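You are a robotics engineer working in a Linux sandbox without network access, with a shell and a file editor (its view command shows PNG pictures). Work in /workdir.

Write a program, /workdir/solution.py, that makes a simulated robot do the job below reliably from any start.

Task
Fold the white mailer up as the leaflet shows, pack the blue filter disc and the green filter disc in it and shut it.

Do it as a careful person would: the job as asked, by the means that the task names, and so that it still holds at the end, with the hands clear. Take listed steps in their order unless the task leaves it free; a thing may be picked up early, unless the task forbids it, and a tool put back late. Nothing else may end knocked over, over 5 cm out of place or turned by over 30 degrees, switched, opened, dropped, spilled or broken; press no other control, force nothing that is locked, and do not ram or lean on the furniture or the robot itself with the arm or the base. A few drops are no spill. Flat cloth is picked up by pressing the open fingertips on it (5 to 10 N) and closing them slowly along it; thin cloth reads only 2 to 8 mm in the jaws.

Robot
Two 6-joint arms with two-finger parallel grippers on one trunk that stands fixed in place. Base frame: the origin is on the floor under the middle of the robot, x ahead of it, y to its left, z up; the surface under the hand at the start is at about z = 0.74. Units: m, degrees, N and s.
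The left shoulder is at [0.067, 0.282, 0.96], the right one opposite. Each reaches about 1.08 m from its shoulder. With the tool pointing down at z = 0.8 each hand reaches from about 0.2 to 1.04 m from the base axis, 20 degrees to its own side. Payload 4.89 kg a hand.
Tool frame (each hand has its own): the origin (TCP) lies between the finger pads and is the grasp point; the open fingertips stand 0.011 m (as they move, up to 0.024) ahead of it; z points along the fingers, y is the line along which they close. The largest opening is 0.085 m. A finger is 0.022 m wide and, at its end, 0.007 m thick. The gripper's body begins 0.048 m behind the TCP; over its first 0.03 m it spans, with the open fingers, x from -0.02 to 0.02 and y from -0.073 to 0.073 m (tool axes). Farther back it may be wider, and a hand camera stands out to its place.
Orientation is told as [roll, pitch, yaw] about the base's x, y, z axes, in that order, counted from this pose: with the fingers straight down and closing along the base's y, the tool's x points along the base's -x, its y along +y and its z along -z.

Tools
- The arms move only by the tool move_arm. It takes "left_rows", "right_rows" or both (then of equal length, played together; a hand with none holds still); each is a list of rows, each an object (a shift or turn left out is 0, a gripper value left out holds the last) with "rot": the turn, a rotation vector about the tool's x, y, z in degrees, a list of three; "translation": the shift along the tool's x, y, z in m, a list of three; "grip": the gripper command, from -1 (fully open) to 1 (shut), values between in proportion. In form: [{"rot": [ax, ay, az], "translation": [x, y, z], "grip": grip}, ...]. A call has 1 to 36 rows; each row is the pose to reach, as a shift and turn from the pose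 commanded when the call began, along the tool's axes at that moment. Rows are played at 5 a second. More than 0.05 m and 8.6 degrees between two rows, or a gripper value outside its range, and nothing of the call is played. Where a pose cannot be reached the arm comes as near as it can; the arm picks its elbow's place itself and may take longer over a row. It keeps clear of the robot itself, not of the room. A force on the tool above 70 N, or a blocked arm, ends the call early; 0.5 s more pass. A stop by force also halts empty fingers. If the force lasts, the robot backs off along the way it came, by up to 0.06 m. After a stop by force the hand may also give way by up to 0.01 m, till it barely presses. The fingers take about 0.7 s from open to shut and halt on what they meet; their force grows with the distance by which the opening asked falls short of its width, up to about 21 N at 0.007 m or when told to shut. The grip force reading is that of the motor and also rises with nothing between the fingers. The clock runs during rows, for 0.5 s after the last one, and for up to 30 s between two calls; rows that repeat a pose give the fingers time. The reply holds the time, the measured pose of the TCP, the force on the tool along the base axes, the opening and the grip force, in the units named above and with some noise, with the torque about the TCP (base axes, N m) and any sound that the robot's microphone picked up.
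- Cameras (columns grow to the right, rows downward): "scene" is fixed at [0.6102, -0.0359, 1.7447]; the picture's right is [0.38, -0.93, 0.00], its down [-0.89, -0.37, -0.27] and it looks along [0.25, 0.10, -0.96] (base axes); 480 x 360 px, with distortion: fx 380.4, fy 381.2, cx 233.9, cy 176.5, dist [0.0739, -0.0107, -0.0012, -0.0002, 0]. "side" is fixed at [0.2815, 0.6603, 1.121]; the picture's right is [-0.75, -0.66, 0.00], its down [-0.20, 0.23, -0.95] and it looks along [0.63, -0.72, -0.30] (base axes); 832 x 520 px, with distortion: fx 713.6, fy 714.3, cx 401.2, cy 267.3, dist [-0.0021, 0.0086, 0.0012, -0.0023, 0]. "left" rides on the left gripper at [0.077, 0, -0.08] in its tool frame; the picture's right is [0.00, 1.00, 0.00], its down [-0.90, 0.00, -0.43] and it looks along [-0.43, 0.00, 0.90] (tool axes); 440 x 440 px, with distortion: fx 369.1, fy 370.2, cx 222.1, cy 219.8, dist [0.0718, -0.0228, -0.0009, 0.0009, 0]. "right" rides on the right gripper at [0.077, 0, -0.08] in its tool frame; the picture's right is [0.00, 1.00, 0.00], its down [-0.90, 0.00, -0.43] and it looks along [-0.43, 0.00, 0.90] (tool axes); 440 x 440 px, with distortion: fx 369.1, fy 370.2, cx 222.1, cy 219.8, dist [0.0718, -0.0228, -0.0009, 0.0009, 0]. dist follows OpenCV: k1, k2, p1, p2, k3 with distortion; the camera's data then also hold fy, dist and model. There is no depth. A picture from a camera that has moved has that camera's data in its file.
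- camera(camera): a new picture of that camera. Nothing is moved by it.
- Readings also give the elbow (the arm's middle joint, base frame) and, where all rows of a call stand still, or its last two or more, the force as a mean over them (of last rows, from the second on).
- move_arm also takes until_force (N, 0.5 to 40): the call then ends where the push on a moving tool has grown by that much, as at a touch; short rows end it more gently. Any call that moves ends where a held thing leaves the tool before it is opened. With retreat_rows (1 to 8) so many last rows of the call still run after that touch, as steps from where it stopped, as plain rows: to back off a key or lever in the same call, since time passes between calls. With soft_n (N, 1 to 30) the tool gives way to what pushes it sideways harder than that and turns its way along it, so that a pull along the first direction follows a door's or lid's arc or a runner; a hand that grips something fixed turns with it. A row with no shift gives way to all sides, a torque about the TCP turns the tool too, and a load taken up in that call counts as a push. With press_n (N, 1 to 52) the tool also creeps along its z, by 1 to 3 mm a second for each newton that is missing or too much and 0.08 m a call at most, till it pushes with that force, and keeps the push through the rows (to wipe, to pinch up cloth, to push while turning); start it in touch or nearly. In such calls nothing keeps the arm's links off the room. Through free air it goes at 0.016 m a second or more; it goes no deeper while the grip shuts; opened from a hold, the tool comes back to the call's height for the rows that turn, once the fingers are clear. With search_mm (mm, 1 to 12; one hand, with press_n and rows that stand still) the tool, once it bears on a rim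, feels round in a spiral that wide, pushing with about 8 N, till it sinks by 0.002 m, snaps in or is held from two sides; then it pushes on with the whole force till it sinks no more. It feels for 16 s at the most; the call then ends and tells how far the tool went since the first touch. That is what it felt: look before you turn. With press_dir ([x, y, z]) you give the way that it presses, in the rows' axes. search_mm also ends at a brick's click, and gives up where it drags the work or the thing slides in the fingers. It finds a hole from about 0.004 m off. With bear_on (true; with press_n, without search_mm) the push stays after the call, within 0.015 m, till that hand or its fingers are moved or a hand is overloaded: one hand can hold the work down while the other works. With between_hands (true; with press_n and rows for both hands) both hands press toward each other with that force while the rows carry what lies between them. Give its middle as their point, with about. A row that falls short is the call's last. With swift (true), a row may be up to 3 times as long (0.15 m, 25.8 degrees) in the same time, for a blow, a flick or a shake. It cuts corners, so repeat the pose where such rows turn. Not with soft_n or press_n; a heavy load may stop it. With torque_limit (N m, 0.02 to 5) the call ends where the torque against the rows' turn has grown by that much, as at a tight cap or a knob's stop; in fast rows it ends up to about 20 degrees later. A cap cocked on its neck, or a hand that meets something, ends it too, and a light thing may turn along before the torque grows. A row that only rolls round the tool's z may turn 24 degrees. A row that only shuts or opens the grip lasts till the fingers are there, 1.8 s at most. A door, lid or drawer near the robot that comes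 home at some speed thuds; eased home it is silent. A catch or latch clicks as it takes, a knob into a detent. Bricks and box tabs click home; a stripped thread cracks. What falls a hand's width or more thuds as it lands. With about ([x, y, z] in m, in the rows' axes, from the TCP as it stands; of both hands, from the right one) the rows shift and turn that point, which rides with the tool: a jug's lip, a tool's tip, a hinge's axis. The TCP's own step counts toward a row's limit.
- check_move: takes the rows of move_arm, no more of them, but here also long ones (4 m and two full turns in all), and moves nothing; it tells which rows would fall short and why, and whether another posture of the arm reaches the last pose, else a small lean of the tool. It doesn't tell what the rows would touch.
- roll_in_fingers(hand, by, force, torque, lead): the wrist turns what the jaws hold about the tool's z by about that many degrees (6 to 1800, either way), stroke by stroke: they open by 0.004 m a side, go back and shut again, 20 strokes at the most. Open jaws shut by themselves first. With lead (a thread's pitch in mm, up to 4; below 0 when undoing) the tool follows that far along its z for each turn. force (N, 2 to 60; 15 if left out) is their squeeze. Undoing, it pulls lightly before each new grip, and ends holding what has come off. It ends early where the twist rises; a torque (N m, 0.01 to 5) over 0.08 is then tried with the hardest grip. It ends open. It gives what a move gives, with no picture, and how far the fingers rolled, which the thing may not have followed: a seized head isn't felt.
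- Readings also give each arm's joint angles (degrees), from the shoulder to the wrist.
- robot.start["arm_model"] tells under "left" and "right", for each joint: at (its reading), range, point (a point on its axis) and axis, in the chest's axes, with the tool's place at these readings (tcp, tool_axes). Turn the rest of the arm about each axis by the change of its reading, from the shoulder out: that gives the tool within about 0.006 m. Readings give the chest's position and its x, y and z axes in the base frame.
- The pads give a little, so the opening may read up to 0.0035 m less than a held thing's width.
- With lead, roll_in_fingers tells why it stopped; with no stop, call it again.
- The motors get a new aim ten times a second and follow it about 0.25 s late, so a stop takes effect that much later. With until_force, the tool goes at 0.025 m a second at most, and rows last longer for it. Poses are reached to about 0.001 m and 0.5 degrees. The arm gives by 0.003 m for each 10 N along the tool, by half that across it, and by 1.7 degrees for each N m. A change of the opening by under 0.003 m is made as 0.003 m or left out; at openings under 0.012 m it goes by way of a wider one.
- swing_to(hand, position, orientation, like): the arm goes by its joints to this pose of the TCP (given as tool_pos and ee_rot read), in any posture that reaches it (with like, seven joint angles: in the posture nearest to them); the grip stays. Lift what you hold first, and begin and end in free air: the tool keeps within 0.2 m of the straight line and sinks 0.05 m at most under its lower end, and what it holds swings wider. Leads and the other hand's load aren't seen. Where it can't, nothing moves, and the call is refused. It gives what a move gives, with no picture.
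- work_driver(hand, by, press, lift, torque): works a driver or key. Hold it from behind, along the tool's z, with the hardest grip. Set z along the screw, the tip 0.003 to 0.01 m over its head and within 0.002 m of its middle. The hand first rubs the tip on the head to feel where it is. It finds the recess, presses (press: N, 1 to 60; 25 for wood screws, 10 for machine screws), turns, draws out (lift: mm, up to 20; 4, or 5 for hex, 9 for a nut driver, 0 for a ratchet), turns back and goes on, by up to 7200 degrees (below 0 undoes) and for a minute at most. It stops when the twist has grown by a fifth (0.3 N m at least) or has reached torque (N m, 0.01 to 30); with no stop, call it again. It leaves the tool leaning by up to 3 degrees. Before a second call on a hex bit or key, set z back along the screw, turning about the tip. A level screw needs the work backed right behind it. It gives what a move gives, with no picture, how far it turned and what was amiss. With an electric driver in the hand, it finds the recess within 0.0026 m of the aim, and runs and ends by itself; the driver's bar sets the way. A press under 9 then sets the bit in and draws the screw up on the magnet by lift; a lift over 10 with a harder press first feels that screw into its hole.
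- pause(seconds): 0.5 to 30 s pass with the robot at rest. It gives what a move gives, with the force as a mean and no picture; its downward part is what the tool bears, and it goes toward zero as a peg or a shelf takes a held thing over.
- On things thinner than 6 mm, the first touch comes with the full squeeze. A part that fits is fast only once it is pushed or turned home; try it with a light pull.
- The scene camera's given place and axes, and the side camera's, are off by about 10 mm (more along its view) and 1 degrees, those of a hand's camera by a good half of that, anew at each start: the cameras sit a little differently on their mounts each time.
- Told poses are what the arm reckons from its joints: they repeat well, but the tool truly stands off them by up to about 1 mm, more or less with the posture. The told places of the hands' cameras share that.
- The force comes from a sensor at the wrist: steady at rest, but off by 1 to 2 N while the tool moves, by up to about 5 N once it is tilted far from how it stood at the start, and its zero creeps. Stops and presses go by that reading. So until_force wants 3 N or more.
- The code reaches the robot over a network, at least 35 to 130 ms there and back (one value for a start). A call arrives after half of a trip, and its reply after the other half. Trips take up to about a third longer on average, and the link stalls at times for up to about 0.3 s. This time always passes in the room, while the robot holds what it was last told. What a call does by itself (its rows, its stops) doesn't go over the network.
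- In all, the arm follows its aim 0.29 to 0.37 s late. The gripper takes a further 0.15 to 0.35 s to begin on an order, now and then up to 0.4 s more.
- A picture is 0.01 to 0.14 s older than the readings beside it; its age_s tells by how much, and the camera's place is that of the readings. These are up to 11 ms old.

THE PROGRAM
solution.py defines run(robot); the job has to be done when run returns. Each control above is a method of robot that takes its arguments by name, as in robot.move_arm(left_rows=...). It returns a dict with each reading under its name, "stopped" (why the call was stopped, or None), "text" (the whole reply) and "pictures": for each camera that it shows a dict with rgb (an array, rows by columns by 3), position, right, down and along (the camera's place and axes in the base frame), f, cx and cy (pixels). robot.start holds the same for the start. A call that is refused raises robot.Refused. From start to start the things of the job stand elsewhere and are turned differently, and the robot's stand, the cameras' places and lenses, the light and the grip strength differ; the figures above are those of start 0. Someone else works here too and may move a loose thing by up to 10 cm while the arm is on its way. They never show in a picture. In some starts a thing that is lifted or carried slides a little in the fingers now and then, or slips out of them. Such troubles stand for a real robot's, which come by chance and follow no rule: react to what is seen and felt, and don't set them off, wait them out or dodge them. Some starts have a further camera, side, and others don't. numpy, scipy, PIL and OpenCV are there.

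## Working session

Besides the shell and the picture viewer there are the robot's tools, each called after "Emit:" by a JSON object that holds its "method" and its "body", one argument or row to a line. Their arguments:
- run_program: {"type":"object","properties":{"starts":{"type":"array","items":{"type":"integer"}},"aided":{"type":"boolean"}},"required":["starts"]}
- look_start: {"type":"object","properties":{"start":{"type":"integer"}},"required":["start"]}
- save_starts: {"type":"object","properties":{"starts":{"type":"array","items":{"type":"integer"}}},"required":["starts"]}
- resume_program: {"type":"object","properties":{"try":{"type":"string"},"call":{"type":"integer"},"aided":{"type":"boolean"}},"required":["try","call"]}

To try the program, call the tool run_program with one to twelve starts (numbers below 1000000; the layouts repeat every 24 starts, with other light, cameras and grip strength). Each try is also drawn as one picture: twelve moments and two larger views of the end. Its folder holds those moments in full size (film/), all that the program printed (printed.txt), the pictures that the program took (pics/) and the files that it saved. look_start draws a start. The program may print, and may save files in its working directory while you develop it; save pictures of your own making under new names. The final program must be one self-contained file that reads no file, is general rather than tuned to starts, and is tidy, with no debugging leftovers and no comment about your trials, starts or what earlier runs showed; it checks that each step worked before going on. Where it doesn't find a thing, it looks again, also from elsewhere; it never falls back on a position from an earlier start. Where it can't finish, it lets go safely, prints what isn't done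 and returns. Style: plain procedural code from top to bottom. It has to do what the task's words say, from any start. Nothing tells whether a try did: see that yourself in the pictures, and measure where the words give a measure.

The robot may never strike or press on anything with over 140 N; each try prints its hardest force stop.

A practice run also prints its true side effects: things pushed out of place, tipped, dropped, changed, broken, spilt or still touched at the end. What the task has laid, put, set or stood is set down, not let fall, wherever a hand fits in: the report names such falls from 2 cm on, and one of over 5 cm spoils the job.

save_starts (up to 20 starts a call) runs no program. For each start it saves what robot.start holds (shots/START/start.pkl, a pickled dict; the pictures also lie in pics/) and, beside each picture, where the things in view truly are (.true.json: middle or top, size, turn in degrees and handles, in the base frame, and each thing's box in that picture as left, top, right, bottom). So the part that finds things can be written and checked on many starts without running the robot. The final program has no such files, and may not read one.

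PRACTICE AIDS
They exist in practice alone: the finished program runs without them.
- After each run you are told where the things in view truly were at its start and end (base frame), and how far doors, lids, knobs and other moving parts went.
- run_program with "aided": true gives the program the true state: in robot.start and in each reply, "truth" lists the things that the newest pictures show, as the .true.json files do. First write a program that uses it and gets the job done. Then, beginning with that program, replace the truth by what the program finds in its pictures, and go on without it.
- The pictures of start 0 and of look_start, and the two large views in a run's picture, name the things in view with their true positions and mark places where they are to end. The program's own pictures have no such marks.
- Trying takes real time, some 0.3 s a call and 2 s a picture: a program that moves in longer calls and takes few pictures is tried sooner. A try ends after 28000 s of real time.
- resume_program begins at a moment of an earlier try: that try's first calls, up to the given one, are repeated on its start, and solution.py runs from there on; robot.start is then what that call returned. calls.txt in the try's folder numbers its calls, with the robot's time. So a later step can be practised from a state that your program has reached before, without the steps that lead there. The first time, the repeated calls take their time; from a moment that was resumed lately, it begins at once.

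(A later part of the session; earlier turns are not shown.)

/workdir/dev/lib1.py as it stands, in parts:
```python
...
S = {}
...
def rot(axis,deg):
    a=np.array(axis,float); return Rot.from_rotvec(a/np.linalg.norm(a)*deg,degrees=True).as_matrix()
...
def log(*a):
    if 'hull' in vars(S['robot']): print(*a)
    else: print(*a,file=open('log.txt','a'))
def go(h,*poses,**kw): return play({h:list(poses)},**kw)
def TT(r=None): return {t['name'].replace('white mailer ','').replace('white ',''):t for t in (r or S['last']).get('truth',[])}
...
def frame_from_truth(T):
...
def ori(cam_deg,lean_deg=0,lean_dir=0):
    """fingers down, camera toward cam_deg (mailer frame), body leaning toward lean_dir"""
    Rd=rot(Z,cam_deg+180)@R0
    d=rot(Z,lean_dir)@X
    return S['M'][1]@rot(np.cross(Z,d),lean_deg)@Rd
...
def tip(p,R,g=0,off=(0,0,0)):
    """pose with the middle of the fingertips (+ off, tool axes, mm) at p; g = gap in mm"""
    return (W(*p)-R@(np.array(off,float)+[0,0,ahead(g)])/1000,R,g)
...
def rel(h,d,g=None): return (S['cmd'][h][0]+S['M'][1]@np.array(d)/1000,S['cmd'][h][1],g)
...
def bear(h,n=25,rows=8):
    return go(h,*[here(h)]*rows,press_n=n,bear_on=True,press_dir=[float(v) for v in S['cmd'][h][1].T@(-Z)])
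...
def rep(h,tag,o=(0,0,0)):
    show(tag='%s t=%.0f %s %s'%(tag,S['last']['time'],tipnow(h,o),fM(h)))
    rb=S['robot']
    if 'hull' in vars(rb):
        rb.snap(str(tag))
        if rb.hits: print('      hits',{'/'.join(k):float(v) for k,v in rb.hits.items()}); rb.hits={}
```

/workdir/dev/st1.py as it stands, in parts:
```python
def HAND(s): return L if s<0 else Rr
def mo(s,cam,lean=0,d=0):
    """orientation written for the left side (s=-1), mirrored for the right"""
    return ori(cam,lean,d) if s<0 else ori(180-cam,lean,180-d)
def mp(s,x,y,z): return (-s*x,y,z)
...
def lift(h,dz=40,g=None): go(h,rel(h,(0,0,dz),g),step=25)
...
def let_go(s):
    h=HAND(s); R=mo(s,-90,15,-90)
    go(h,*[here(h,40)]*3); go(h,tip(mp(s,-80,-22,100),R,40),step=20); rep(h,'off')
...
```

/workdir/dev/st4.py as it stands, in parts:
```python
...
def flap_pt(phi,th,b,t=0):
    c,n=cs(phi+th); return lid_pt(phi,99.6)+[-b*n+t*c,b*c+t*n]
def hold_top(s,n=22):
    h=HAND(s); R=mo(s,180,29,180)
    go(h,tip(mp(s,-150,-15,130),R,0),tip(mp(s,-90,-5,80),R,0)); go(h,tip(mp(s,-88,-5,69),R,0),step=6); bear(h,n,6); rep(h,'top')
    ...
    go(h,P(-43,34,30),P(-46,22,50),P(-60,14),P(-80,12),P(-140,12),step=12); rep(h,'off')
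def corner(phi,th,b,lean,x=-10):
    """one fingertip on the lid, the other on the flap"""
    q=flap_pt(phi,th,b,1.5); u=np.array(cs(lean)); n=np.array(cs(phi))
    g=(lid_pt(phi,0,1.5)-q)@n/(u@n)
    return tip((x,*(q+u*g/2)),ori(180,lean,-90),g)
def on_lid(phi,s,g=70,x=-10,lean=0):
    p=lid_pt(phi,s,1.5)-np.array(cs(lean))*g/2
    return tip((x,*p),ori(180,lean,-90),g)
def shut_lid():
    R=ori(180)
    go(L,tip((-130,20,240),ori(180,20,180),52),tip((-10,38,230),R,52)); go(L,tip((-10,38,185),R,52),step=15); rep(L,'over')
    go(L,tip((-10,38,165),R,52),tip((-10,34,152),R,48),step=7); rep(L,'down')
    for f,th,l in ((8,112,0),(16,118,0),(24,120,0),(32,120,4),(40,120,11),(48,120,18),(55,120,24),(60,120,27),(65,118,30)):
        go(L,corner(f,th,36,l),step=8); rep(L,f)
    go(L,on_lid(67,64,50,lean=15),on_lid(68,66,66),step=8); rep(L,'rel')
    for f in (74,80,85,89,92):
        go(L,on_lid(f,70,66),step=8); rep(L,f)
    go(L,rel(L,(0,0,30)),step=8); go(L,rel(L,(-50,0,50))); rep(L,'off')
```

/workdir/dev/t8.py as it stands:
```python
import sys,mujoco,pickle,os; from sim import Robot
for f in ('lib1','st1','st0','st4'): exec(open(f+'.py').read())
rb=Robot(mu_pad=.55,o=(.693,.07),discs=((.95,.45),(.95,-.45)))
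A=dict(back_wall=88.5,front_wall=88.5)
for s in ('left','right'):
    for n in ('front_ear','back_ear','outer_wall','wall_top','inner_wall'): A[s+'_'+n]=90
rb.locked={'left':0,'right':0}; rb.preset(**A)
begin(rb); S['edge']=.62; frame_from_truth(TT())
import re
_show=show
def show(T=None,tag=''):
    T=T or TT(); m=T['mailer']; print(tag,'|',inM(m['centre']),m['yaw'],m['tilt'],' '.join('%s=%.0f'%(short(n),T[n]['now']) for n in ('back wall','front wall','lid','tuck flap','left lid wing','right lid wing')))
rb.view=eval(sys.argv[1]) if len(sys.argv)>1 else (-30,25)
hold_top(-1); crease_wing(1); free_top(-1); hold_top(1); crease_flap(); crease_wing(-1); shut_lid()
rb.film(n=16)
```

```bash
cd /workdir/dev; python3 - <<'E'
s=open('st4.py').read()
a=s.index('def hold_top'); b=s.index('def corner(')
s=s[:a]+'''def hold_top(s,n=30):
    h=HAND(s); R=mo(s,180,29,180)
    go(h,tip(mp(s,-190,-40,150),mo(s,-90,29,180),0),tip(mp(s,-150,-30,130),R,0),tip(mp(s,-90,-18,80),R,0)); go(h,tip(mp(s,-88,-18,69),R,0),step=6); bear(h,n,6); rep(h,'top')
def free_top(s):
    h=HAND(s); lift(h,25); go(h,tip(mp(s,-150,-30,130),mo(s,180,29,180),0),tip(mp(s,-190,-40,150),mo(s,-90,29,180),0))
def crease_flap(top=134):
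    def P(th,x,g): return tip((x,*(flap_pt(-1.5,th,24)+[0,-(x+45)*0.27])),ori(0,75,180)@rot(Z,th),g)
    go(L,tip((-190,20,210),ori(-45,45,180),50),P(0,-130,50)); go(L,P(0,-45,50),step=20); rep(L,'at')
    go(L,*[P(0,-45,10)]*2); rep(L,'pinch'); log(S['last']['left_gripper_width'])
    go(L,*[P(a,-45,10) for a in list(range(0,top+1,8))+[top]*3]); rep(L,'bent')
    go(L,*[P(a,-45,10) for a in range(top,63,-8)]); go(L,*[P(64,-45,40)]*2); go(L,P(64,-140,40),step=25); rep(L,'off')
def crease_wing(s):
    h=HAND(s); R=mo(s,0,65,180); d=np.sign((R.T@S['M'][1]@Y)[1])
    def P(x,y,g=64,z=116): return tip(mp(s,x,y,z),R,g,(0,-d*g/2,0))
    go(h,tip(mp(s,-190,40,150),mo(s,-45,50,180),64),P(-170,85,z=140),P(-112,80)); rep(h,'behind')
    go(h,P(-112,45),P(-106,25),P(-92,14),step=10); rep(h,'60')
    go(h,P(-72,12),P(-54,18),P(-43,24),step=10); rep(h,'135')
    go(h,P(-43,26,40),P(-43,32,28),P(-43,39,19),*[P(-43,45,11)]*5); rep(h,'hem'); log(S['last'][h+'_gripper_width'])
    go(h,P(-43,34,30),P(-46,22,50),P(-60,14),P(-80,12),P(-140,12),step=12); go(h,P(-190,12,z=150)); rep(h,'off')
'''+s[b:]
s=s.replace("go(L,tip((-130,20,240),ori(180,20,180),52),","go(L,tip((-170,10,230),ori(-90,30,180),52),tip((-110,30,240),ori(180,10,180),52),")
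open('st4.py','w').write(s)
E
time python3 t8.py "(-35,20)" | cut -c1-170
```

```text
top t=7 [-90.7 -18.   61.5] [-2.5 -0.2 27.8] | [ 0.1 -0.   1.5] -90.0 0 BW=88 FW=88 L=0 TF=-0 LLW=-0 RLW=-0
behind t=10 [112. 112. 116.] [-0. -0. -0.] | [ 1.  -0.5  1.5] -90.1 0 BW=88 FW=88 L=0 TF=-0 LLW=-0 RLW=-0
      hits {'right/WALL': -0.46}
60 t=12 [ 93.1  46.3 116.5] [2.7 1.7 1.2] | [  7.6 -13.9   4.3] -98.8 2 BW=92 FW=88 L=11 TF=-0 LLW=-1 RLW=20
      hits {'left_lid_wing/leftdrva': 2.3}
135 t=14 [ 41.9  55.8 115.5] [0.1 0.1 0. ] | [ 11.3 -34.    1.6] -113.0 0 BW=90 FW=88 L=1 TF=0 LLW=-1 RLW=2
      hits {'right_lid_wing/rightfolb': 2.0}
hem t=16 [ 43.   50.5 116. ] [0. 0. 0.] | [ 11.3 -34.    1.6] -113.0 0 BW=89 FW=88 L=1 TF=0 LLW=-1 RLW=2
0.011025882224290812
off t=19 [190.  44. 150.] [ 0. -0.  0.] | [ 13.  -36.3   1.6] -115.7 0 BW=89 FW=88 L=1 TF=0 LLW=-1 RLW=2
      hits {'lid/rightfolb': 0.2, 'right/WALL': -0.47}
top t=31 [ 88.  -18.   49.8] [-0.  0. -0.] | [ -1.3 -52.9   1.7] -127.5 0 BW=88 FW=88 L=1 TF=-0 LLW=-1 RLW=3
      hits {'right/WALL': -0.44, 'right_lid_wing/rightcpla': 0.4, 'right_lid_wing/rightdrva': 14.7}
at t=35 [-45.   56.2 188.1] [ 0. -0. -0.] | [ -1.3 -52.9   1.6] -127.5 0 BW=88 FW=88 L=1 TF=-0 LLW=-1 RLW=3
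pinch t=36 [-45.   56.2 188.1] [-0.  0.  0.] | [ -1.3 -52.9   1.6] -127.5 0 BW=88 FW=88 L=1 TF=-0 LLW=-1 RLW=3
0.010032342910802673
bent t=40 [-45.   37.9 147.9] [-0. -0.  0.] | [ -2.3 -53.3   1.6] -128.2 0 BW=87 FW=88 L=1 TF=-0 LLW=-1 RLW=3
      hits {'right_lid_wing/rightdrva': 0.3}
off t=45 [-140.    34.3  200.8] [-0. -0.  0.] | [ -2.3 -53.3   1.6] -128.2 0 BW=87 FW=88 L=1 TF=-0 LLW=-1 RLW=3
      hits {'right_lid_wing/rightdrva': 0.1}
behind t=47 [-112.  112.  116.] [ 0. -0. -0.] | [ -2.3 -53.3   1.6] -128.2 0 BW=87 FW=88 L=1 TF=-0 LLW=-1 RLW=3
      hits {'right_lid_wing/rightdrva': 0.1}
60 t=50 [-92.  46. 116.] [ 0. -0. -0.] | [ -2.3 -53.3   1.6] -128.2 0 BW=87 FW=88 L=1 TF=-0 LLW=-1 RLW=3
      hits {'right_lid_wing/rightdrva': 0.1}
135 t=51 [-43.  56. 116.] [ 0.  0. -0.] | [ -2.3 -53.3   1.6] -128.2 0 BW=87 FW=88 L=1 TF=-0 LLW=-1 RLW=3
      hits {'right_lid_wing/rightdrva': 0.1}
hem t=53 [-43.1  50.4 116. ] [-0.3 -0.2  0.1] | [ -1.  -47.6   2.4] -130.1 2 BW=86 FW=88 L=2 TF=-0 LLW=24 RLW=5
      hits {'right_lid_wing/rightdrva': 0.4}
0.012025184816843181
off t=57 [-190.   44.  150.] [-0.  0.  0.] | [ -2.  -58.    1.6] -126.8 0 BW=86 FW=88 L=2 TF=-0 LLW=1 RLW=4
      hits {'right_lid_wing/rightdrva': 0.3}
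over t=63 [-10.  38. 185.] [ 0.  0. -0.] | [ -2.  -58.    1.6] -126.8 0 BW=86 FW=88 L=2 TF=-0 LLW=1 RLW=4
      hits {'right_lid_wing/rightdrva': 0.1}
down t=65 [-10.  34. 152.] [ 0. -0. -0.] | [-90.3 -30.8  28.4] 139.5 31 BW=83 FW=88 L=1 TF=5 LLW=1 RLW=2
      hits {'right_lid_wing/rightdrva': 0.7, 'tuck_flap/leftinnb': 20.3, 'rightbox/tuck_flap': 0.7}
8 t=66 [-10.   25.1 146.4] [-0. -0. -0.] | [-59.3 -18.9  12.6] 101.2 13 BW=83 FW=88 L=1 TF=5 LLW=1 RLW=2
16 t=66 [-10.   16.3 136.3] [-0. -0. -0.] | [-59.4 -17.4   1.6] 100.9 0 BW=83 FW=88 L=1 TF=5 LLW=1 RLW=2
24 t=67 [-10.    8.4 127.2] [-0. -0. -0.] | [-59.4 -17.4   1.6] 100.9 0 BW=83 FW=88 L=1 TF=5 LLW=1 RLW=2
32 t=68 [-10.    0.9 119.2] [-0. -0. -0.] | [-59.4 -17.4   1.6] 100.9 0 BW=83 FW=88 L=1 TF=5 LLW=1 RLW=2
40 t=69 [-10.   -6.  111.1] [-0.   0.1  0. ] | [-59.3 -17.5   3.7] 100.9 2 BW=83 FW=88 L=-1 TF=5 LLW=1 RLW=2
      hits {'tuck_flap/leftdrvb': 0.2}
48 t=70 [-10.  -11.6 102.2] [-0.   0.1  0. ] | [-59.2 -18.    8. ] 100.9 7 BW=83 FW=88 L=-1 TF=5 LLW=1 RLW=2
      hits {'tuck_flap/leftdrvb': 0.4}
55 t=70 [-10.  -15.4  93.8] [-0.  0.  0.] | [-59.  -18.9  12.1] 100.8 12 BW=83 FW=88 L=-2 TF=5 LLW=1 RLW=2
60 t=71 [-10.  -17.   87.3] [-0.  0.  0.] | [-58.8 -19.5  14.7] 100.8 15 BW=83 FW=88 L=-2 TF=5 LLW=1 RLW=2
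65 t=72 [-10.  -18.9  80.9] [-0.  0.  0.] | [-58.6 -20.5  17.7] 100.8 18 BW=83 FW=88 L=-2 TF=5 LLW=1 RLW=2
      hits {'lid/leftdrvb': 0.6}
rel t=73 [-10.  -40.6  90.6] [-0.   0.1  0. ] | [-57. -19.   9.] 98.7 8 BW=83 FW=88 L=-3 TF=5 LLW=1 RLW=2
74 t=74 [-10.  -46.9  85.3] [-0.  0.  0.] | [-56.9 -19.6  11.8] 98.7 12 BW=83 FW=88 L=-3 TF=5 LLW=1 RLW=2
      hits {'lid/leftfolb': 0.3}
80 t=74 [-10.  -48.7  78.1] [-0.  0.  0.] | [-56.8 -20.   13.3] 98.7 13 BW=83 FW=88 L=-3 TF=5 LLW=1 RLW=2
85 t=75 [-10.  -49.6  72.1] [-0.  0.  0.] | [-56.8 -20.3  14.6] 98.6 15 BW=83 FW=88 L=-3 TF=5 LLW=1 RLW=2
89 t=75 [-10.  -50.   67.2] [-0.  0.  0.] | [-56.7 -20.6  15.5] 98.6 16 BW=83 FW=88 L=-3 TF=5 LLW=1 RLW=2
      hits {'lid/leftfolb': 0.7}
92 t=76 [-10.  -50.   63.6] [-0.   0.1  0.1] | [-56.7 -20.8  16.2] 98.6 17 BW=83 FW=88 L=-3 TF=5 LLW=1 RLW=2
off t=78 [-60.  -50.  143.5] [-0.   0.1 -0. ] | [-53.8 -19.7   5.3] 95.2 4 BW=83 FW=88 L=-3 TF=5 LLW=1 RLW=2
real	0m9.727s
user	0m9.719s
sys	0m0.108s
```

```bash
cd /workdir/dev; python3 - <<'E'
s=open('st4.py').read()
a=s.index('def hold_top'); b=s.index('def crease_flap(')
s=s[:a]+'''def hold_top(s,n=35):
    h=HAND(s); R=mo(s,180,15,180)
    go(h,tip(mp(s,-190,-40,150),mo(s,-90,20,180),42),tip(mp(s,-150,-30,130),R,42),tip(mp(s,-92,-19,80),R,42)); go(h,tip(mp(s,-89,-19,69),R,42),step=6); bear(h,n,6); rep(h,'top')
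def free_top(s):
    h=HAND(s); lift(h,25); go(h,tip(mp(s,-150,-30,130),mo(s,180,15,180),42),tip(mp(s,-190,-40,150),mo(s,-90,20,180),42))
'''+s[b:]
s=s.replace('x=-10','x=-35').replace('tip((-10,','tip((-35,')
open('st4.py','w').write(s)
E
time python3 t8.py "(-35,20)" | cut -c1-170
```

```text
top t=7 [-90.4 -19.2  64.1] [-0.  -0.8 33.4] | [ 0.1 -0.2  2.2] -90.1 1 BW=87 FW=88 L=-0 TF=-0 LLW=-0 RLW=-0
behind t=10 [112. 112. 116.] [-0. -0. -0.] | [ 0.3 -0.7  1.6] -90.4 0 BW=83 FW=88 L=-0 TF=-0 LLW=-0 RLW=-0
      hits {'right/WALL': -0.46}
60 t=12 [ 93.   46.1 116.3] [2.6 0.6 0.3] | [ 2.6 -4.9  3.6] -93.1 1 BW=92 FW=88 L=3 TF=-0 LLW=-3 RLW=61
      hits {'left_lid_wing/leftcpla': 2.2}
135 t=14 [ 42.5  55.8 115.9] [ 1.  -1.1  0.6] | [ 2.8 -4.3  2.2] -92.7 1 BW=83 FW=88 L=-4 TF=-0 LLW=-2 RLW=133
      hits {'left_lid_wing/leftcpla': 0.2}
hem t=16 [ 42.7  50.7 115.4] [ 0.5 -0.1 -1.6] | [ 3.8 -5.7  1.9] -93.6 0 BW=84 FW=88 L=2 TF=-0 LLW=-2 RLW=168
0.011782639128517952
off t=19 [190.  44. 150.] [ 0. -0.  0.] | [ 4.3 -5.3  1.6] -93.2 0 BW=83 FW=88 L=-1 TF=-0 LLW=-2 RLW=92
      hits {'right/WALL': -0.47}
top t=31 [ 90.5 -19.   65.1] [-0.2 -0.9 34. ] | [ 4.8 -5.   1.9] -93.1 0 BW=83 FW=88 L=-1 TF=-0 LLW=-2 RLW=92
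      hits {'right/WALL': -0.44}
at t=35 [-45.   56.2 188.1] [ 0.  0. -0.] | [ 4.6 -5.2  1.5] -92.9 0 BW=83 FW=88 L=-1 TF=-0 LLW=-2 RLW=92
pinch t=36 [-45.   56.3 188.1] [0.  0.2 0. ] | [ 4.4 -5.2  1.5] -92.9 0 BW=85 FW=88 L=3 TF=0 LLW=-2 RLW=92
0.01006635719322752
bent t=41 [-45.9  37.8 148.4] [-2.7 -0.5  1.4] | [ 3.5 -4.6  1.5] -93.2 0 BW=83 FW=88 L=8 TF=122 LLW=-19 RLW=92
      hits {'rightbox/tuck_flap': 9.8, 'left_lid_wing/leftfola': 2.8}
off t=45 [-140.    34.3  200.8] [-0.  0.  0.] | [ 2.8 -4.4  1.5] -93.2 0 BW=84 FW=88 L=2 TF=64 LLW=-2 RLW=92
      hits {'left_lid_wing/leftfola': 6.4}
behind t=48 [-112.  112.  116.] [ 0. -0. -0.] | [ 2.3 -4.4  1.5] -93.2 0 BW=84 FW=88 L=1 TF=64 LLW=-2 RLW=92
60 t=50 [-92.6  46.2 115.9] [-1.9  0.9 -0.8] | [ 1.6 -5.2  1.5] -92.7 0 BW=90 FW=88 L=3 TF=59 LLW=66 RLW=92
      hits {'rightbox/tuck_flap': 2.8}
135 t=52 [-43.   55.8 116.3] [-1.8 -0.5  0.2] | [ 1.3 -4.9  1.5] -92.9 0 BW=87 FW=88 L=-3 TF=59 LLW=133 RLW=92
hem t=54 [-42.9  50.6 115.7] [-1.7 -0.1 -1.1] | [ 1.  -4.8  1.5] -92.9 0 BW=86 FW=88 L=3 TF=59 LLW=167 RLW=92
0.011777533133635465
off t=57 [-190.   44.  150.] [-0.  0.  0.] | [ 0.4 -4.9  1.5] -92.8 0 BW=85 FW=88 L=-2 TF=59 LLW=91 RLW=92
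over t=63 [-35.  38. 185.] [ 0.  0. -0.] | [-1.2 -4.4  1.5] -92.8 0 BW=85 FW=88 L=-1 TF=59 LLW=91 RLW=92
down t=65 [-34.4  34.7 162.4] [ 3.2  1.  26.3] | [-1.5 -4.2  1.4] -92.7 0 BW=83 FW=88 L=7 TF=58 LLW=91 RLW=92
8 t=66 [-35.   25.4 152.4] [-0.   1.4  1.1] | [-1.6 -4.   1.5] -92.7 0 BW=84 FW=88 L=15 TF=27 LLW=91 RLW=92
      hits {'tuck_flap/leftfolb': 6.8}
16 t=67 [-35.3  16.6 131.9] [-1.9  2.8  3.4] | [-1.9 -4.1  1.5] -92.5 0 BW=92 FW=88 L=10 TF=9 LLW=91 RLW=92
      hits {'tuck_flap/leftinnb': 0.3}
24 t=67 [-35.2   8.5 127.7] [-1.4  3.   5.1] | [-2.  -4.4  1.5] -92.3 0 BW=92 FW=88 L=17 TF=-1 LLW=91 RLW=92
      hits {'tuck_flap/leftinnb': 3.4}
32 t=68 [-34.6   1.6 122.4] [-0.5  8.1 12.7] | [-2.1 -5.5  1.6] -91.7 0 BW=92 FW=88 L=22 TF=-6 LLW=91 RLW=92
      hits {'tuck_flap/leftinnb': 3.6, 'rightbox/tuck_flap': 5.5}
40 t=69 [-36.   -5.5 117.3] [-7.9  8.6 20.5] | [-3.5 -6.6  1.6] -89.1 0 BW=92 FW=88 L=26 TF=2 LLW=91 RLW=92
      hits {'leftpalm/tuck_flap': 12.0, 'rightbox/tuck_flap': 16.4}
48 t=70 [-36.4 -13.2 107.7] [-9.7  1.4 18.5] | [-4.4 -5.5  2.3] -88.4 1 BW=90 FW=88 L=40 TF=-5 LLW=91 RLW=92
      hits {'leftpalm/tuck_flap': 11.0, 'rightbox/tuck_flap': 17.1, 'tuck_flap/leftinnb': 12.8}
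55 t=71 [-35.  -17.5  95.5] [-3.1 -2.1  8.3] | [-5.7 -5.4  2.7] -89.6 1 BW=89 FW=88 L=55 TF=-17 LLW=91 RLW=92
      hits {'leftpalm/tuck_flap': 6.8, 'tuck_flap/leftinnb': 3.9, 'rightbox/tuck_flap': 11.3}
60 t=71 [-34.9 -19.2  88.7] [-2.6 -2.2  7.6] | [-5.8 -5.2  2.7] -89.7 1 BW=88 FW=88 L=62 TF=-21 LLW=91 RLW=92
      hits {'leftpalm/tuck_flap': 0.4, 'tuck_flap/leftinnb': 3.2}
65 t=72 [-34.9 -21.2  82.2] [-2.5 -2.1  7.4] | [-5.8 -5.1  2.6] -89.7 1 BW=87 FW=88 L=67 TF=-23 LLW=91 RLW=92
      hits {'tuck_flap/leftinnb': 2.4}
rel t=73 [-34.6 -41.6  91.3] [-1.3  0.4  5.1] | [-6.  -5.   1.6] -89.9 0 BW=92 FW=88 L=63 TF=-47 LLW=91 RLW=92
      hits {'tuck_flap/leftinnb': 3.3}
74 t=74 [-34.8 -46.7  85.1] [-0.2  1.6  4.6] | [-6.2 -6.8  1.6] -90.0 0 BW=92 FW=88 L=69 TF=-52 LLW=91 RLW=92
      hits {'tuck_flap/leftinnb': 3.2}
80 t=74 [-34.9 -48.9  78.1] [0.1 0.9 4.5] | [-6.3 -6.9  1.6] -90.0 0 BW=92 FW=88 L=76 TF=-56 LLW=91 RLW=92
      hits {'tuck_flap/leftinnb': 2.6}
85 t=75 [-35. -50.  72.] [ 0.  -0.9  4.3] | [-6.3 -7.   1.6] -90.1 0 BW=92 FW=88 L=82 TF=-60 LLW=91 RLW=92
      hits {'tuck_flap/leftinnb': 3.0}
89 t=76 [-35.  -50.2  67.1] [-0.1 -1.5  3.9] | [-6.3 -6.7  1.6] -90.0 0 BW=92 FW=88 L=87 TF=-62 LLW=91 RLW=92
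      hits {'tuck_flap/leftinnb': 2.9}
92 t=76 [-35.  -50.   63.6] [-0.3 -1.4  4.1] | [-6.4 -6.4  1.6] -90.0 0 BW=92 FW=87 L=91 TF=-62 LLW=91 RLW=92
      hits {'tuck_flap/leftinnb': 2.9}
off t=78 [-85.  -49.5 142. ] [-0.  0.  0.] | [-10.8  -2.5   1.6] -91.2 0 BW=92 FW=87 L=47 TF=-3 LLW=91 RLW=92
      hits {'tuck_flap/leftinnb': 3.1, 'tuck_flap/leftfolb': 0.5}
real	0m13.899s
user	0m13.834s
sys	0m0.128s
```

```bash
cd /workdir/dev; python3 - <<'E'
s=open('st4.py').read()
a=s.index('def hold_top'); b=s.index('def crease_flap(')
s=s[:a]+'''def hold_top(s,n=35):
    h=HAND(s); R=mo(s,180,23,180); g=64
    go(h,tip(mp(s,-190,-40,150),mo(s,-90,20,180),g),tip(mp(s,-150,-15,130),R,g),tip(mp(s,-94,-3,80),R,g)); go(h,tip(mp(s,-89,-3,68),R,g),step=6); bear(h,n,6); rep(h,'top')
def free_top(s):
    h=HAND(s); lift(h,25); go(h,tip(mp(s,-150,-15,130),mo(s,180,23,180),64),tip(mp(s,-190,-40,150),mo(s,-90,20,180),64))
'''+s[b:]
a=s.index('def shut_lid')
s=s[:a]+'''def shut_lid():
    go(L,tip((-170,10,240),ori(-90,30,180),85),tip((-110,30,245),ori(180,10,180),85),tip((-35,38,230),ori(180),85)); go(L,on_lid(-15,88,85),step=15); rep(L,'over')
    go(L,*[on_lid(f,82,85) for f in (0,10,20,30,38)],step=12); rep(L,'38')
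    go(L,on_lid(42,85,85,lean=-16),*[on_lid(42,85,54,lean=-16)]*3); rep(L,'ridge')
    go(L,on_lid(43,78,50,lean=0),corner(45,120,36,15),step=8); rep(L,'folded')
    for f,th,l in ((50,120,20),(55,120,24),(60,120,27),(65,118,30)):
        go(L,corner(f,th,36,l),step=8); rep(L,f)
    go(L,on_lid(67,64,50,lean=15),on_lid(68,66,66),step=8); rep(L,'rel')
    for f in (74,80,85,89,92):
        go(L,on_lid(f,70,66),step=8); rep(L,f)
    go(L,rel(L,(0,0,30)),step=8); go(L,rel(L,(-50,0,50))); rep(L,'off')
'''
open('st4.py','w').write(s)
s=open('t8.py').read()
s=s.replace("hold_top(-1); crease_wing(1); free_top(-1); hold_top(1);","""R=mo(-1,-90,15,-90); go(L,tip((-80,-22,100),R,40),tip((-80,0,32),R,40)); go(L,*[tip((-80,0,32),R,0)]*3); go(L,tip((-80,0,24),R,0),step=3); rep(L,'pinch')
crease_wing(1); let_go(-1); frame_from_truth(TT()); hold_top(1);""")
open('t8.py','w').write(s)
E
time python3 t8.py "(-35,20)" | cut -c1-170
```

```text
pinch t=5 [-79.9  -0.6  31.1] [ 0.6  1.6 18.5] | [ 0.  -0.2  1.6] -89.9 0 BW=88 FW=88 L=-0 TF=-0 LLW=-0 RLW=0
behind t=8 [112. 112. 116.] [-0. -0. -0.] | [ 0.  -0.4  1.6] -90.0 0 BW=88 FW=88 L=-0 TF=-0 LLW=-0 RLW=-0
      hits {'right/WALL': -0.46}
60 t=10 [ 92.8  46.3 116. ] [ 2.4  1.7 -0.8] | [ 0.5 -1.7  3.2] -90.7 1 BW=92 FW=88 L=7 TF=-0 LLW=0 RLW=60
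135 t=12 [ 42.7  55.7 116.2] [ 1.3 -0.3  0.4] | [ 0.1 -0.4  2.5] -89.9 1 BW=85 FW=88 L=-3 TF=0 LLW=0 RLW=130
hem t=14 [ 42.6  50.5 115.8] [ 0.3 -0.2 -0. ] | [ 0.1 -0.4  1.6] -90.0 0 BW=87 FW=88 L=2 TF=-0 LLW=0 RLW=166
0.011839033405745833
off t=17 [190.  44. 150.] [0. 0. 0.] | [ 0.  -0.2  1.6] -89.9 0 BW=83 FW=88 L=-1 TF=-0 LLW=-0 RLW=91
      hits {'right/WALL': -0.47}
off t=20 [-80. -22. 100.] [ 0. -0.  0.] | [ 0.  -0.2  1.6] -89.9 0 BW=83 FW=88 L=-1 TF=-0 LLW=-0 RLW=91
      hits {'right/WALL': -0.47}
top t=28 [91.2 -3.1 62.7] [ 0.1 -0.5 33.4] | [ 0.1 -0.   2.5] -89.9 1 BW=83 FW=88 L=-1 TF=-0 LLW=-0 RLW=91
      hits {'right/WALL': -0.44}
at t=33 [-45.   56.2 188.1] [ 0.  0. -0.] | [-0.1 -0.   1.5] -89.9 0 BW=83 FW=88 L=-0 TF=0 LLW=-0 RLW=91
pinch t=34 [-45.   56.3 188.1] [ 0.   0.2 -0. ] | [-0.2 -0.1  1.5] -89.8 0 BW=85 FW=88 L=4 TF=0 LLW=-0 RLW=91
0.010063344142219297
bent t=38 [-46.1  37.8 148.1] [-2.9 -0.5  0.6] | [-2.7  4.6  1.8] -92.9 0 BW=85 FW=88 L=9 TF=120 LLW=-28 RLW=91
      hits {'left_lid_wing/leftfola': 7.9}
off t=42 [-140.    34.3  200.8] [-0.  0.  0.] | [-7.6  6.8  1.6] -93.9 0 BW=89 FW=88 L=1 TF=59 LLW=-8 RLW=91
      hits {'left_lid_wing/leftfola': 1.7}
behind t=45 [-112.  112.  116.] [-0.  0.  0.] | [-7.8  6.3  1.6] -93.5 0 BW=90 FW=88 L=2 TF=59 LLW=-7 RLW=91
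60 t=47 [-92.9  46.  116.3] [-2.3  0.2  0.6] | [-11.5 -20.7   2.3] -77.6 1 BW=92 FW=88 L=7 TF=59 LLW=10 RLW=91
      hits {'left_lid_wing/leftfola': 3.3, 'left_lid_wing/leftcpla': 2.0}
135 t=49 [-42.2  56.3 115.7] [-0.1  0.1  0. ] | [-19.  -31.4   1.6] -64.4 0 BW=90 FW=88 L=2 TF=59 LLW=-5 RLW=91
hem t=51 [-43.   50.5 116. ] [-0.  0.  0.] | [-19.  -31.4   1.6] -64.4 0 BW=90 FW=88 L=2 TF=59 LLW=-5 RLW=91
0.011025882224313957
off t=54 [-190.   44.  150.] [-0.  0.  0.] | [-21.  -33.2   1.6] -61.5 0 BW=90 FW=88 L=2 TF=59 LLW=-5 RLW=91
      hits {'lid/leftfola': 0.4}
over t=61 [-35.   34.5 151.8] [ 0.3 -0.9  6.7] | [-21.2 -32.9   5.7] -61.5 5 BW=83 FW=88 L=21 TF=115 LLW=-5 RLW=91
38 t=63 [-35.  -38.3 126.7] [-0.  0.  0.] | [-20.6 -44.5   1.6] -68.2 0 BW=91 FW=88 L=3 TF=64 LLW=-5 RLW=91
ridge t=65 [-35.  -28.7 136.1] [ 0.  -0.1  0.1] | [-23.7 -92.5   9.3] -90.3 9 BW=82 FW=88 L=0 TF=64 LLW=-5 RLW=91
      hits {'tuck_flap/leftinnb': 0.1}
folded t=66 [-35.3  -9.  114.3] [-1.6  6.8 23.3] | [-23.5 -92.7  10.3] -90.1 10 BW=82 FW=88 L=0 TF=101 LLW=-5 RLW=91
      hits {'tuck_flap/leftinnb': 22.4}
50 t=67 [-35.2 -12.9 105.3] [-1.   3.8 13.5] | [-23.5 -92.   14.5] -90.1 15 BW=83 FW=88 L=12 TF=103 LLW=-5 RLW=91
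      hits {'tuck_flap/leftinnb': 20.4}
55 t=68 [-35.1 -15.3  95.9] [-0.5  2.   6.1] | [-23.5 -86.1  27.7] -90.1 31 BW=83 FW=88 L=41 TF=96 LLW=-5 RLW=91
      hits {'tuck_flap/leftinnb': 24.3}
60 t=68 [-35.1 -17.9  91.6] [-1.2  2.6 18.2] | [-23.5 -84.4  30.3] -90.0 34 BW=82 FW=89 L=50 TF=94 LLW=-5 RLW=91
      hits {'tuck_flap/leftinnb': 25.6, 'front_wall/leftfolb': 4.0}
65 t=69 [-35.1 -21.9  91.6] [-0.4  1.8 36.6] | [-23.4 -86.   28. ] -90.1 31 BW=81 FW=90 L=50 TF=95 LLW=-5 RLW=91
      hits {'front_wall/leftfolb': 10.5, 'lid/leftinna': 23.2, 'tuck_flap/leftinnb': 21.5}
rel t=70 [-34.9 -40.3  90.1] [-0.1  1.8  3.7] | [-23.3 -92.4  34.7] -89.9 40 BW=82 FW=82 L=51 TF=77 LLW=-5 RLW=91
      hits {'front_wall/leftfolb': 8.1, 'lid/leftinna': 9.2, 'tuck_flap/leftinnb': 24.1}
74 t=71 [-35.  -46.7  86.3] [-0.2  2.8  6.3] | [-23.5 -99.   37.9] -90.0 45 BW=82 FW=82 L=56 TF=77 LLW=-5 RLW=91
      hits {'lid/leftinna': 3.7, 'tuck_flap/leftinnb': 3.5}
80 t=72 [-35.1 -48.5  84.9] [-0.7  4.1 23.2] | [ -23.8 -100.    37.1] -90.1 44 BW=82 FW=82 L=56 TF=78 LLW=-5 RLW=91
      hits {'front_wall/leftfolb': 6.8, 'lid/leftinna': 15.9, 'tuck_flap/leftinnb': 10.1}
85 t=72 [-35.1 -49.   83.5] [-0.1  6.1 34.2] | [ -23.8 -100.7   36.6] -90.1 43 BW=81 FW=83 L=56 TF=79 LLW=-5 RLW=91
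      hits {'front_wall/leftfolb': 10.8, 'lid/leftinna': 22.4, 'tuck_flap/leftinnb': 14.0}
89 t=73 [-35.2 -49.   82.2] [-1.1  7.9 43.6] | [ -24.  -101.3   36.2] -90.1 43 BW=81 FW=84 L=56 TF=81 LLW=-5 RLW=91
      hits {'front_wall/leftfolb': 14.9, 'lid/leftinna': 30.6, 'tuck_flap/leftinnb': 18.6}
92 t=74 [-35.2 -48.8  81. ] [-1.4  9.3 49.9] | [ -24.1 -101.8   36. ] -90.2 42 BW=80 FW=85 L=55 TF=83 LLW=-5 RLW=91
      hits {'front_wall/leftfolb': 17.8, 'lid/leftinna': 36.8, 'tuck_flap/leftinnb': 21.7}
off t=76 [-85.  -50.7 141.1] [ 0.  -0.1  0. ] | [ -34.  -121.9   13. ] -90.4 13 BW=82 FW=85 L=14 TF=62 LLW=-5 RLW=91
      hits {'front_wall/leftfolb': 11.1, 'lid/leftinna': 34.0, 'tuck_flap/leftinnb': 23.5}
real	0m13.212s
user	0m13.114s
sys	0m0.132s
```

```bash
cd /workdir/dev; python3 - <<'E'
s=open('st4.py').read()
a=s.index('def hold_top'); b=s.index('def crease_wing(')
s=s[:a]+'''def hold_top(s,n=35):
    h=HAND(s); R=mo(s,155,45,245)
    go(h,tip(mp(s,-190,-40,150),mo(s,-90,20,180),0),tip(mp(s,-130,-30,120),R,0),tip(mp(s,-88,-2,82),R,0)); go(h,tip(mp(s,-88,-2,72),R,0),step=6); bear(h,n,6); rep(h,'top')
def free_top(s):
    h=HAND(s); lift(h,25); go(h,tip(mp(s,-130,-30,120),mo(s,155,45,245),0),tip(mp(s,-190,-40,150),mo(s,-90,20,180),0))
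def crease_flap(top=128):
    def P(th,x,g): return tip((x,*(flap_pt(-1.5,th,40)+[0,-(x+45)*0.27])),ori(0,75,180)@rot(Z,th),g)
    go(L,tip((-190,20,210),ori(-45,45,180),50),P(0,-130,50)); go(L,P(0,-45,50),step=20); rep(L,'at')
    go(L,*[P(0,-45,10)]*2); rep(L,'pinch'); log(S['last']['left_gripper_width'])
    go(L,*[P(a,-45,10) for a in list(range(0,top+1,8))+[top]*3]); rep(L,'bent')
    go(L,*[P(a,-45,10) for a in range(top,63,-8)]); go(L,*[P(64,-45,40)]*2); go(L,P(64,-140,40),step=25); rep(L,'off')
'''+s[b:]
open('st4.py','w').write(s)
E
time python3 t8.py "(-35,20)" | cut -c1-170
```

```text
pinch t=5 [-79.9  -0.6  31.1] [ 0.6  1.6 18.5] | [ 0.  -0.2  1.6] -89.9 0 BW=88 FW=88 L=-0 TF=-0 LLW=-0 RLW=0
behind t=8 [112. 112. 116.] [-0. -0. -0.] | [ 0.  -0.4  1.6] -90.0 0 BW=88 FW=88 L=-0 TF=-0 LLW=-0 RLW=-0
      hits {'right/WALL': -0.46}
60 t=10 [ 92.8  46.3 116. ] [ 2.4  1.7 -0.8] | [ 0.5 -1.7  3.2] -90.7 1 BW=92 FW=88 L=7 TF=-0 LLW=0 RLW=60
135 t=12 [ 42.7  55.7 116.2] [ 1.3 -0.3  0.4] | [ 0.1 -0.4  2.5] -89.9 1 BW=85 FW=88 L=-3 TF=0 LLW=0 RLW=130
hem t=14 [ 42.6  50.5 115.8] [ 0.3 -0.2 -0. ] | [ 0.1 -0.4  1.6] -90.0 0 BW=87 FW=88 L=2 TF=-0 LLW=0 RLW=166
0.011839033405745833
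off t=17 [190.  44. 150.] [0. 0. 0.] | [ 0.  -0.2  1.6] -89.9 0 BW=83 FW=88 L=-1 TF=-0 LLW=-0 RLW=91
      hits {'right/WALL': -0.47}
off t=20 [-80. -22. 100.] [ 0. -0.  0.] | [ 0.  -0.2  1.6] -89.9 0 BW=83 FW=88 L=-1 TF=-0 LLW=-0 RLW=91
      hits {'right/WALL': -0.47}
top t=29 [89.1 -4.2 69.1] [-0.1  2.8 34.4] | [ 0.2 -1.1  1.6] -90.1 0 BW=83 FW=88 L=-0 TF=-0 LLW=-0 RLW=91
      hits {'right/WALL': -0.44}
at t=34 [-45.   56.7 204.1] [ 0.  0. -0.] | [-0.2 -2.4  1.6] -89.6 0 BW=84 FW=88 L=0 TF=-0 LLW=-0 RLW=91
pinch t=34 [-45.   56.7 204.1] [-0.  0.  0.] | [-0.3 -2.6  1.6] -89.5 0 BW=86 FW=88 L=1 TF=0 LLW=-0 RLW=91
0.010032039389846818
bent t=39 [-45.7  23.3 140.8] [-1.5 -0.9  2.1] | [-0.2 -2.   1.5] -90.1 0 BW=83 FW=88 L=8 TF=120 LLW=-6 RLW=91
      hits {'left_lid_wing/leftcpla': 0.7}
off t=43 [-140.    20.1  208.2] [-0.  0.  0.] | [-0.9 -3.4  1.7] -89.2 0 BW=85 FW=88 L=1 TF=63 LLW=-1 RLW=91
      hits {'left_lid_wing/leftcpla': 0.3}
behind t=46 [-112.  112.  116.] [ 0. -0. -0.] | [-1.2 -3.9  1.7] -88.9 0 BW=85 FW=88 L=1 TF=63 LLW=-1 RLW=91
60 t=48 [-94.3  46.4 117.2] [-5.5  2.5  2.8] | [-3.2 -9.1  6.2] -85.6 3 BW=91 FW=88 L=12 TF=63 LLW=34 RLW=91
135 t=50 [-41.5  55.6 115.1] [-1.8 -0.8  0.7] | [-3.8 -7.5 14.4] -87.0 9 BW=89 FW=88 L=-5 TF=63 LLW=137 RLW=91
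      hits {'right_lid_wing/rightfolb': 2.2}
hem t=52 [-42.7  50.3 116. ] [-1.2 -1.8  1.4] | [-4.2 -7.2 13.7] -87.1 8 BW=83 FW=88 L=1 TF=63 LLW=161 RLW=91
0.011945205692309347
off t=55 [-190.   44.  150.] [-0. -0.  0.] | [-5.  -8.7 15.3] -86.1 10 BW=83 FW=88 L=-0 TF=63 LLW=88 RLW=91
over t=62 [-35.   34.7 149.2] [-0.  -0.1  0.1] | [ -6.5 -12.9  21.9] -83.6 14 BW=83 FW=88 L=-0 TF=63 LLW=88 RLW=91
38 t=64 [-35.4 -37.8 133.7] [-2.2  4.7  8.8] | [ -7.7 -33.7  24.9] -70.8 16 BW=91 FW=88 L=11 TF=63 LLW=88 RLW=92
      hits {'tuck_flap/leftinna': 3.8, 'lid/leftinna': 5.3, 'right_lid_wing/rightcplb': 8.2}
ridge t=66 [-34.6 -27.5 139.7] [0.7 1.7 9.6] | [-10.4 -34.9  29.7] -70.7 20 BW=90 FW=88 L=11 TF=65 LLW=93 RLW=91
      hits {'right_lid_wing/rightcplb': 7.6, 'tuck_flap/leftinnb': 8.5}
folded t=67 [-35.4 -11.7 118.2] [-6.6  1.6 33.5] | [ -8.4 -46.2  30.3] -63.4 20 BW=91 FW=88 L=15 TF=61 LLW=145 RLW=91
      hits {'leftpalm/lid': 6.8, 'right_lid_wing/rightfolb': 3.2, 'leftbox/tuck_flap': 31.2, 'tuck_flap/rightdrvb': 15.5}
50 t=68 [-35.7 -16.1 113.9] [-9.8  1.4 38.4] | [ -4.5 -49.9  26.8] -59.9 18 BW=83 FW=88 L=31 TF=49 LLW=143 RLW=91
      hits {'leftpalm/tuck_flap': 4.3, 'leftbox/tuck_flap': 44.9, 'tuck_flap/rightdrvb': 21.5, 'tuck_flap/leftinnb': 9.5}
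55 t=68 [-36.1 -20.5 111.4] [-13.3   0.2  49.6] | [ -1.7 -52.4  23.8] -57.4 16 BW=83 FW=88 L=33 TF=46 LLW=145 RLW=91
      hits {'leftbox/tuck_flap': 71.8, 'tuck_flap/leftinnb': 37.5, 'tuck_flap/rightdrvb': 30.5}
60 t=69 [-36.5 -24.6 108.5] [-17.1  -4.4  60. ] | [  1.9 -54.4  20.4] -54.8 13 BW=82 FW=88 L=34 TF=45 LLW=146 RLW=91
      hits {'leftbox/tuck_flap': 89.1, 'tuck_flap/leftinnb': 51.1, 'tuck_flap/rightdrvb': 37.1}
65 t=70 [-36.9 -28.8 105.2] [-20.1 -10.8  66.7] | [  6.2 -55.6  16.5] -52.0 11 BW=82 FW=88 L=35 TF=44 LLW=147 RLW=91
      hits {'leftbox/tuck_flap': 100.4, 'tuck_flap/leftinnb': 58.6, 'tuck_flap/rightdrvb': 42.1}
rel t=71 [-37.7 -42.3 105.7] [-16.8 -11.5  37.6] | [  3.7 -51.6  22.3] -54.8 15 BW=82 FW=88 L=34 TF=41 LLW=104 RLW=91
      hits {'leftbox/tuck_flap': 33.8, 'tuck_flap/leftinnb': 22.0, 'tuck_flap/rightdrvb': 21.6, 'leftpalm/tuck_flap': 28.1}
74 t=72 [-38.  -47.3 102.4] [-19.7  -5.7  42.7] | [  5.1 -52.7  20.1] -53.8 13 BW=83 FW=88 L=33 TF=40 LLW=102 RLW=91
      hits {'leftpalm/lid': 1.8, 'leftpalm/tuck_flap': 14.4, 'tuck_flap/leftinnb': 20.1, 'tuck_flap/rightdrvb': 4.7, 'leftbox/tuck_flap': 5.9}
80 t=72 [-38.6 -49.7  99.6] [-23.7  -9.3  53.4] | [  6.5 -53.4  18.4] -52.9 12 BW=83 FW=88 L=34 TF=40 LLW=101 RLW=91
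      hits {'leftpalm/lid': 7.7, 'leftpalm/tuck_flap': 9.2, 'leftbox/tuck_flap': 13.6, 'tuck_flap/leftinnb': 22.7, 'tuck_flap/rightdrvb': 9.7}
85 t=73 [-39.2 -51.4  96.8] [-27.9 -13.1  61.5] | [  8.3 -53.5  16.6] -52.0 11 BW=82 FW=88 L=34 TF=40 LLW=100 RLW=91
      hits {'leftpalm/lid': 13.4, 'leftpalm/tuck_flap': 4.1, 'leftbox/tuck_flap': 19.1, 'tuck_flap/leftinnb': 31.0, 'tuck_flap/rightdrvb': 13.0}
89 t=73 [-39.3 -51.8  95.4] [-28.6 -14.8  62.8] | [  9.3 -53.2  15.7] -51.6 10 BW=82 FW=88 L=34 TF=40 LLW=99 RLW=91
      hits {'leftpalm/lid': 18.7, 'leftbox/tuck_flap': 20.6, 'tuck_flap/leftinnb': 36.1, 'tuck_flap/rightdrvb': 14.2}
92 t=75 [-40.2 -52.5  91.7] [-30.9 -16.2  61.5] | [ 10.8 -51.7  13.3] -51.3 8 BW=83 FW=88 L=34 TF=40 LLW=99 RLW=91
      hits {'leftpalm/lid': 14.8, 'leftbox/tuck_flap': 25.4, 'tuck_flap/leftinnb': 27.6, 'tuck_flap/rightdrvb': 17.4}
off t=77 [-90.2 -52.6 171.7] [-0. -0.  0.] | [ 11.2 -53.7  13.5] -50.3 8 BW=88 FW=88 L=9 TF=55 LLW=88 RLW=91
      hits {'leftbox/tuck_flap': 1.0}
real	0m15.853s
user	0m15.857s
sys	0m0.102s
```

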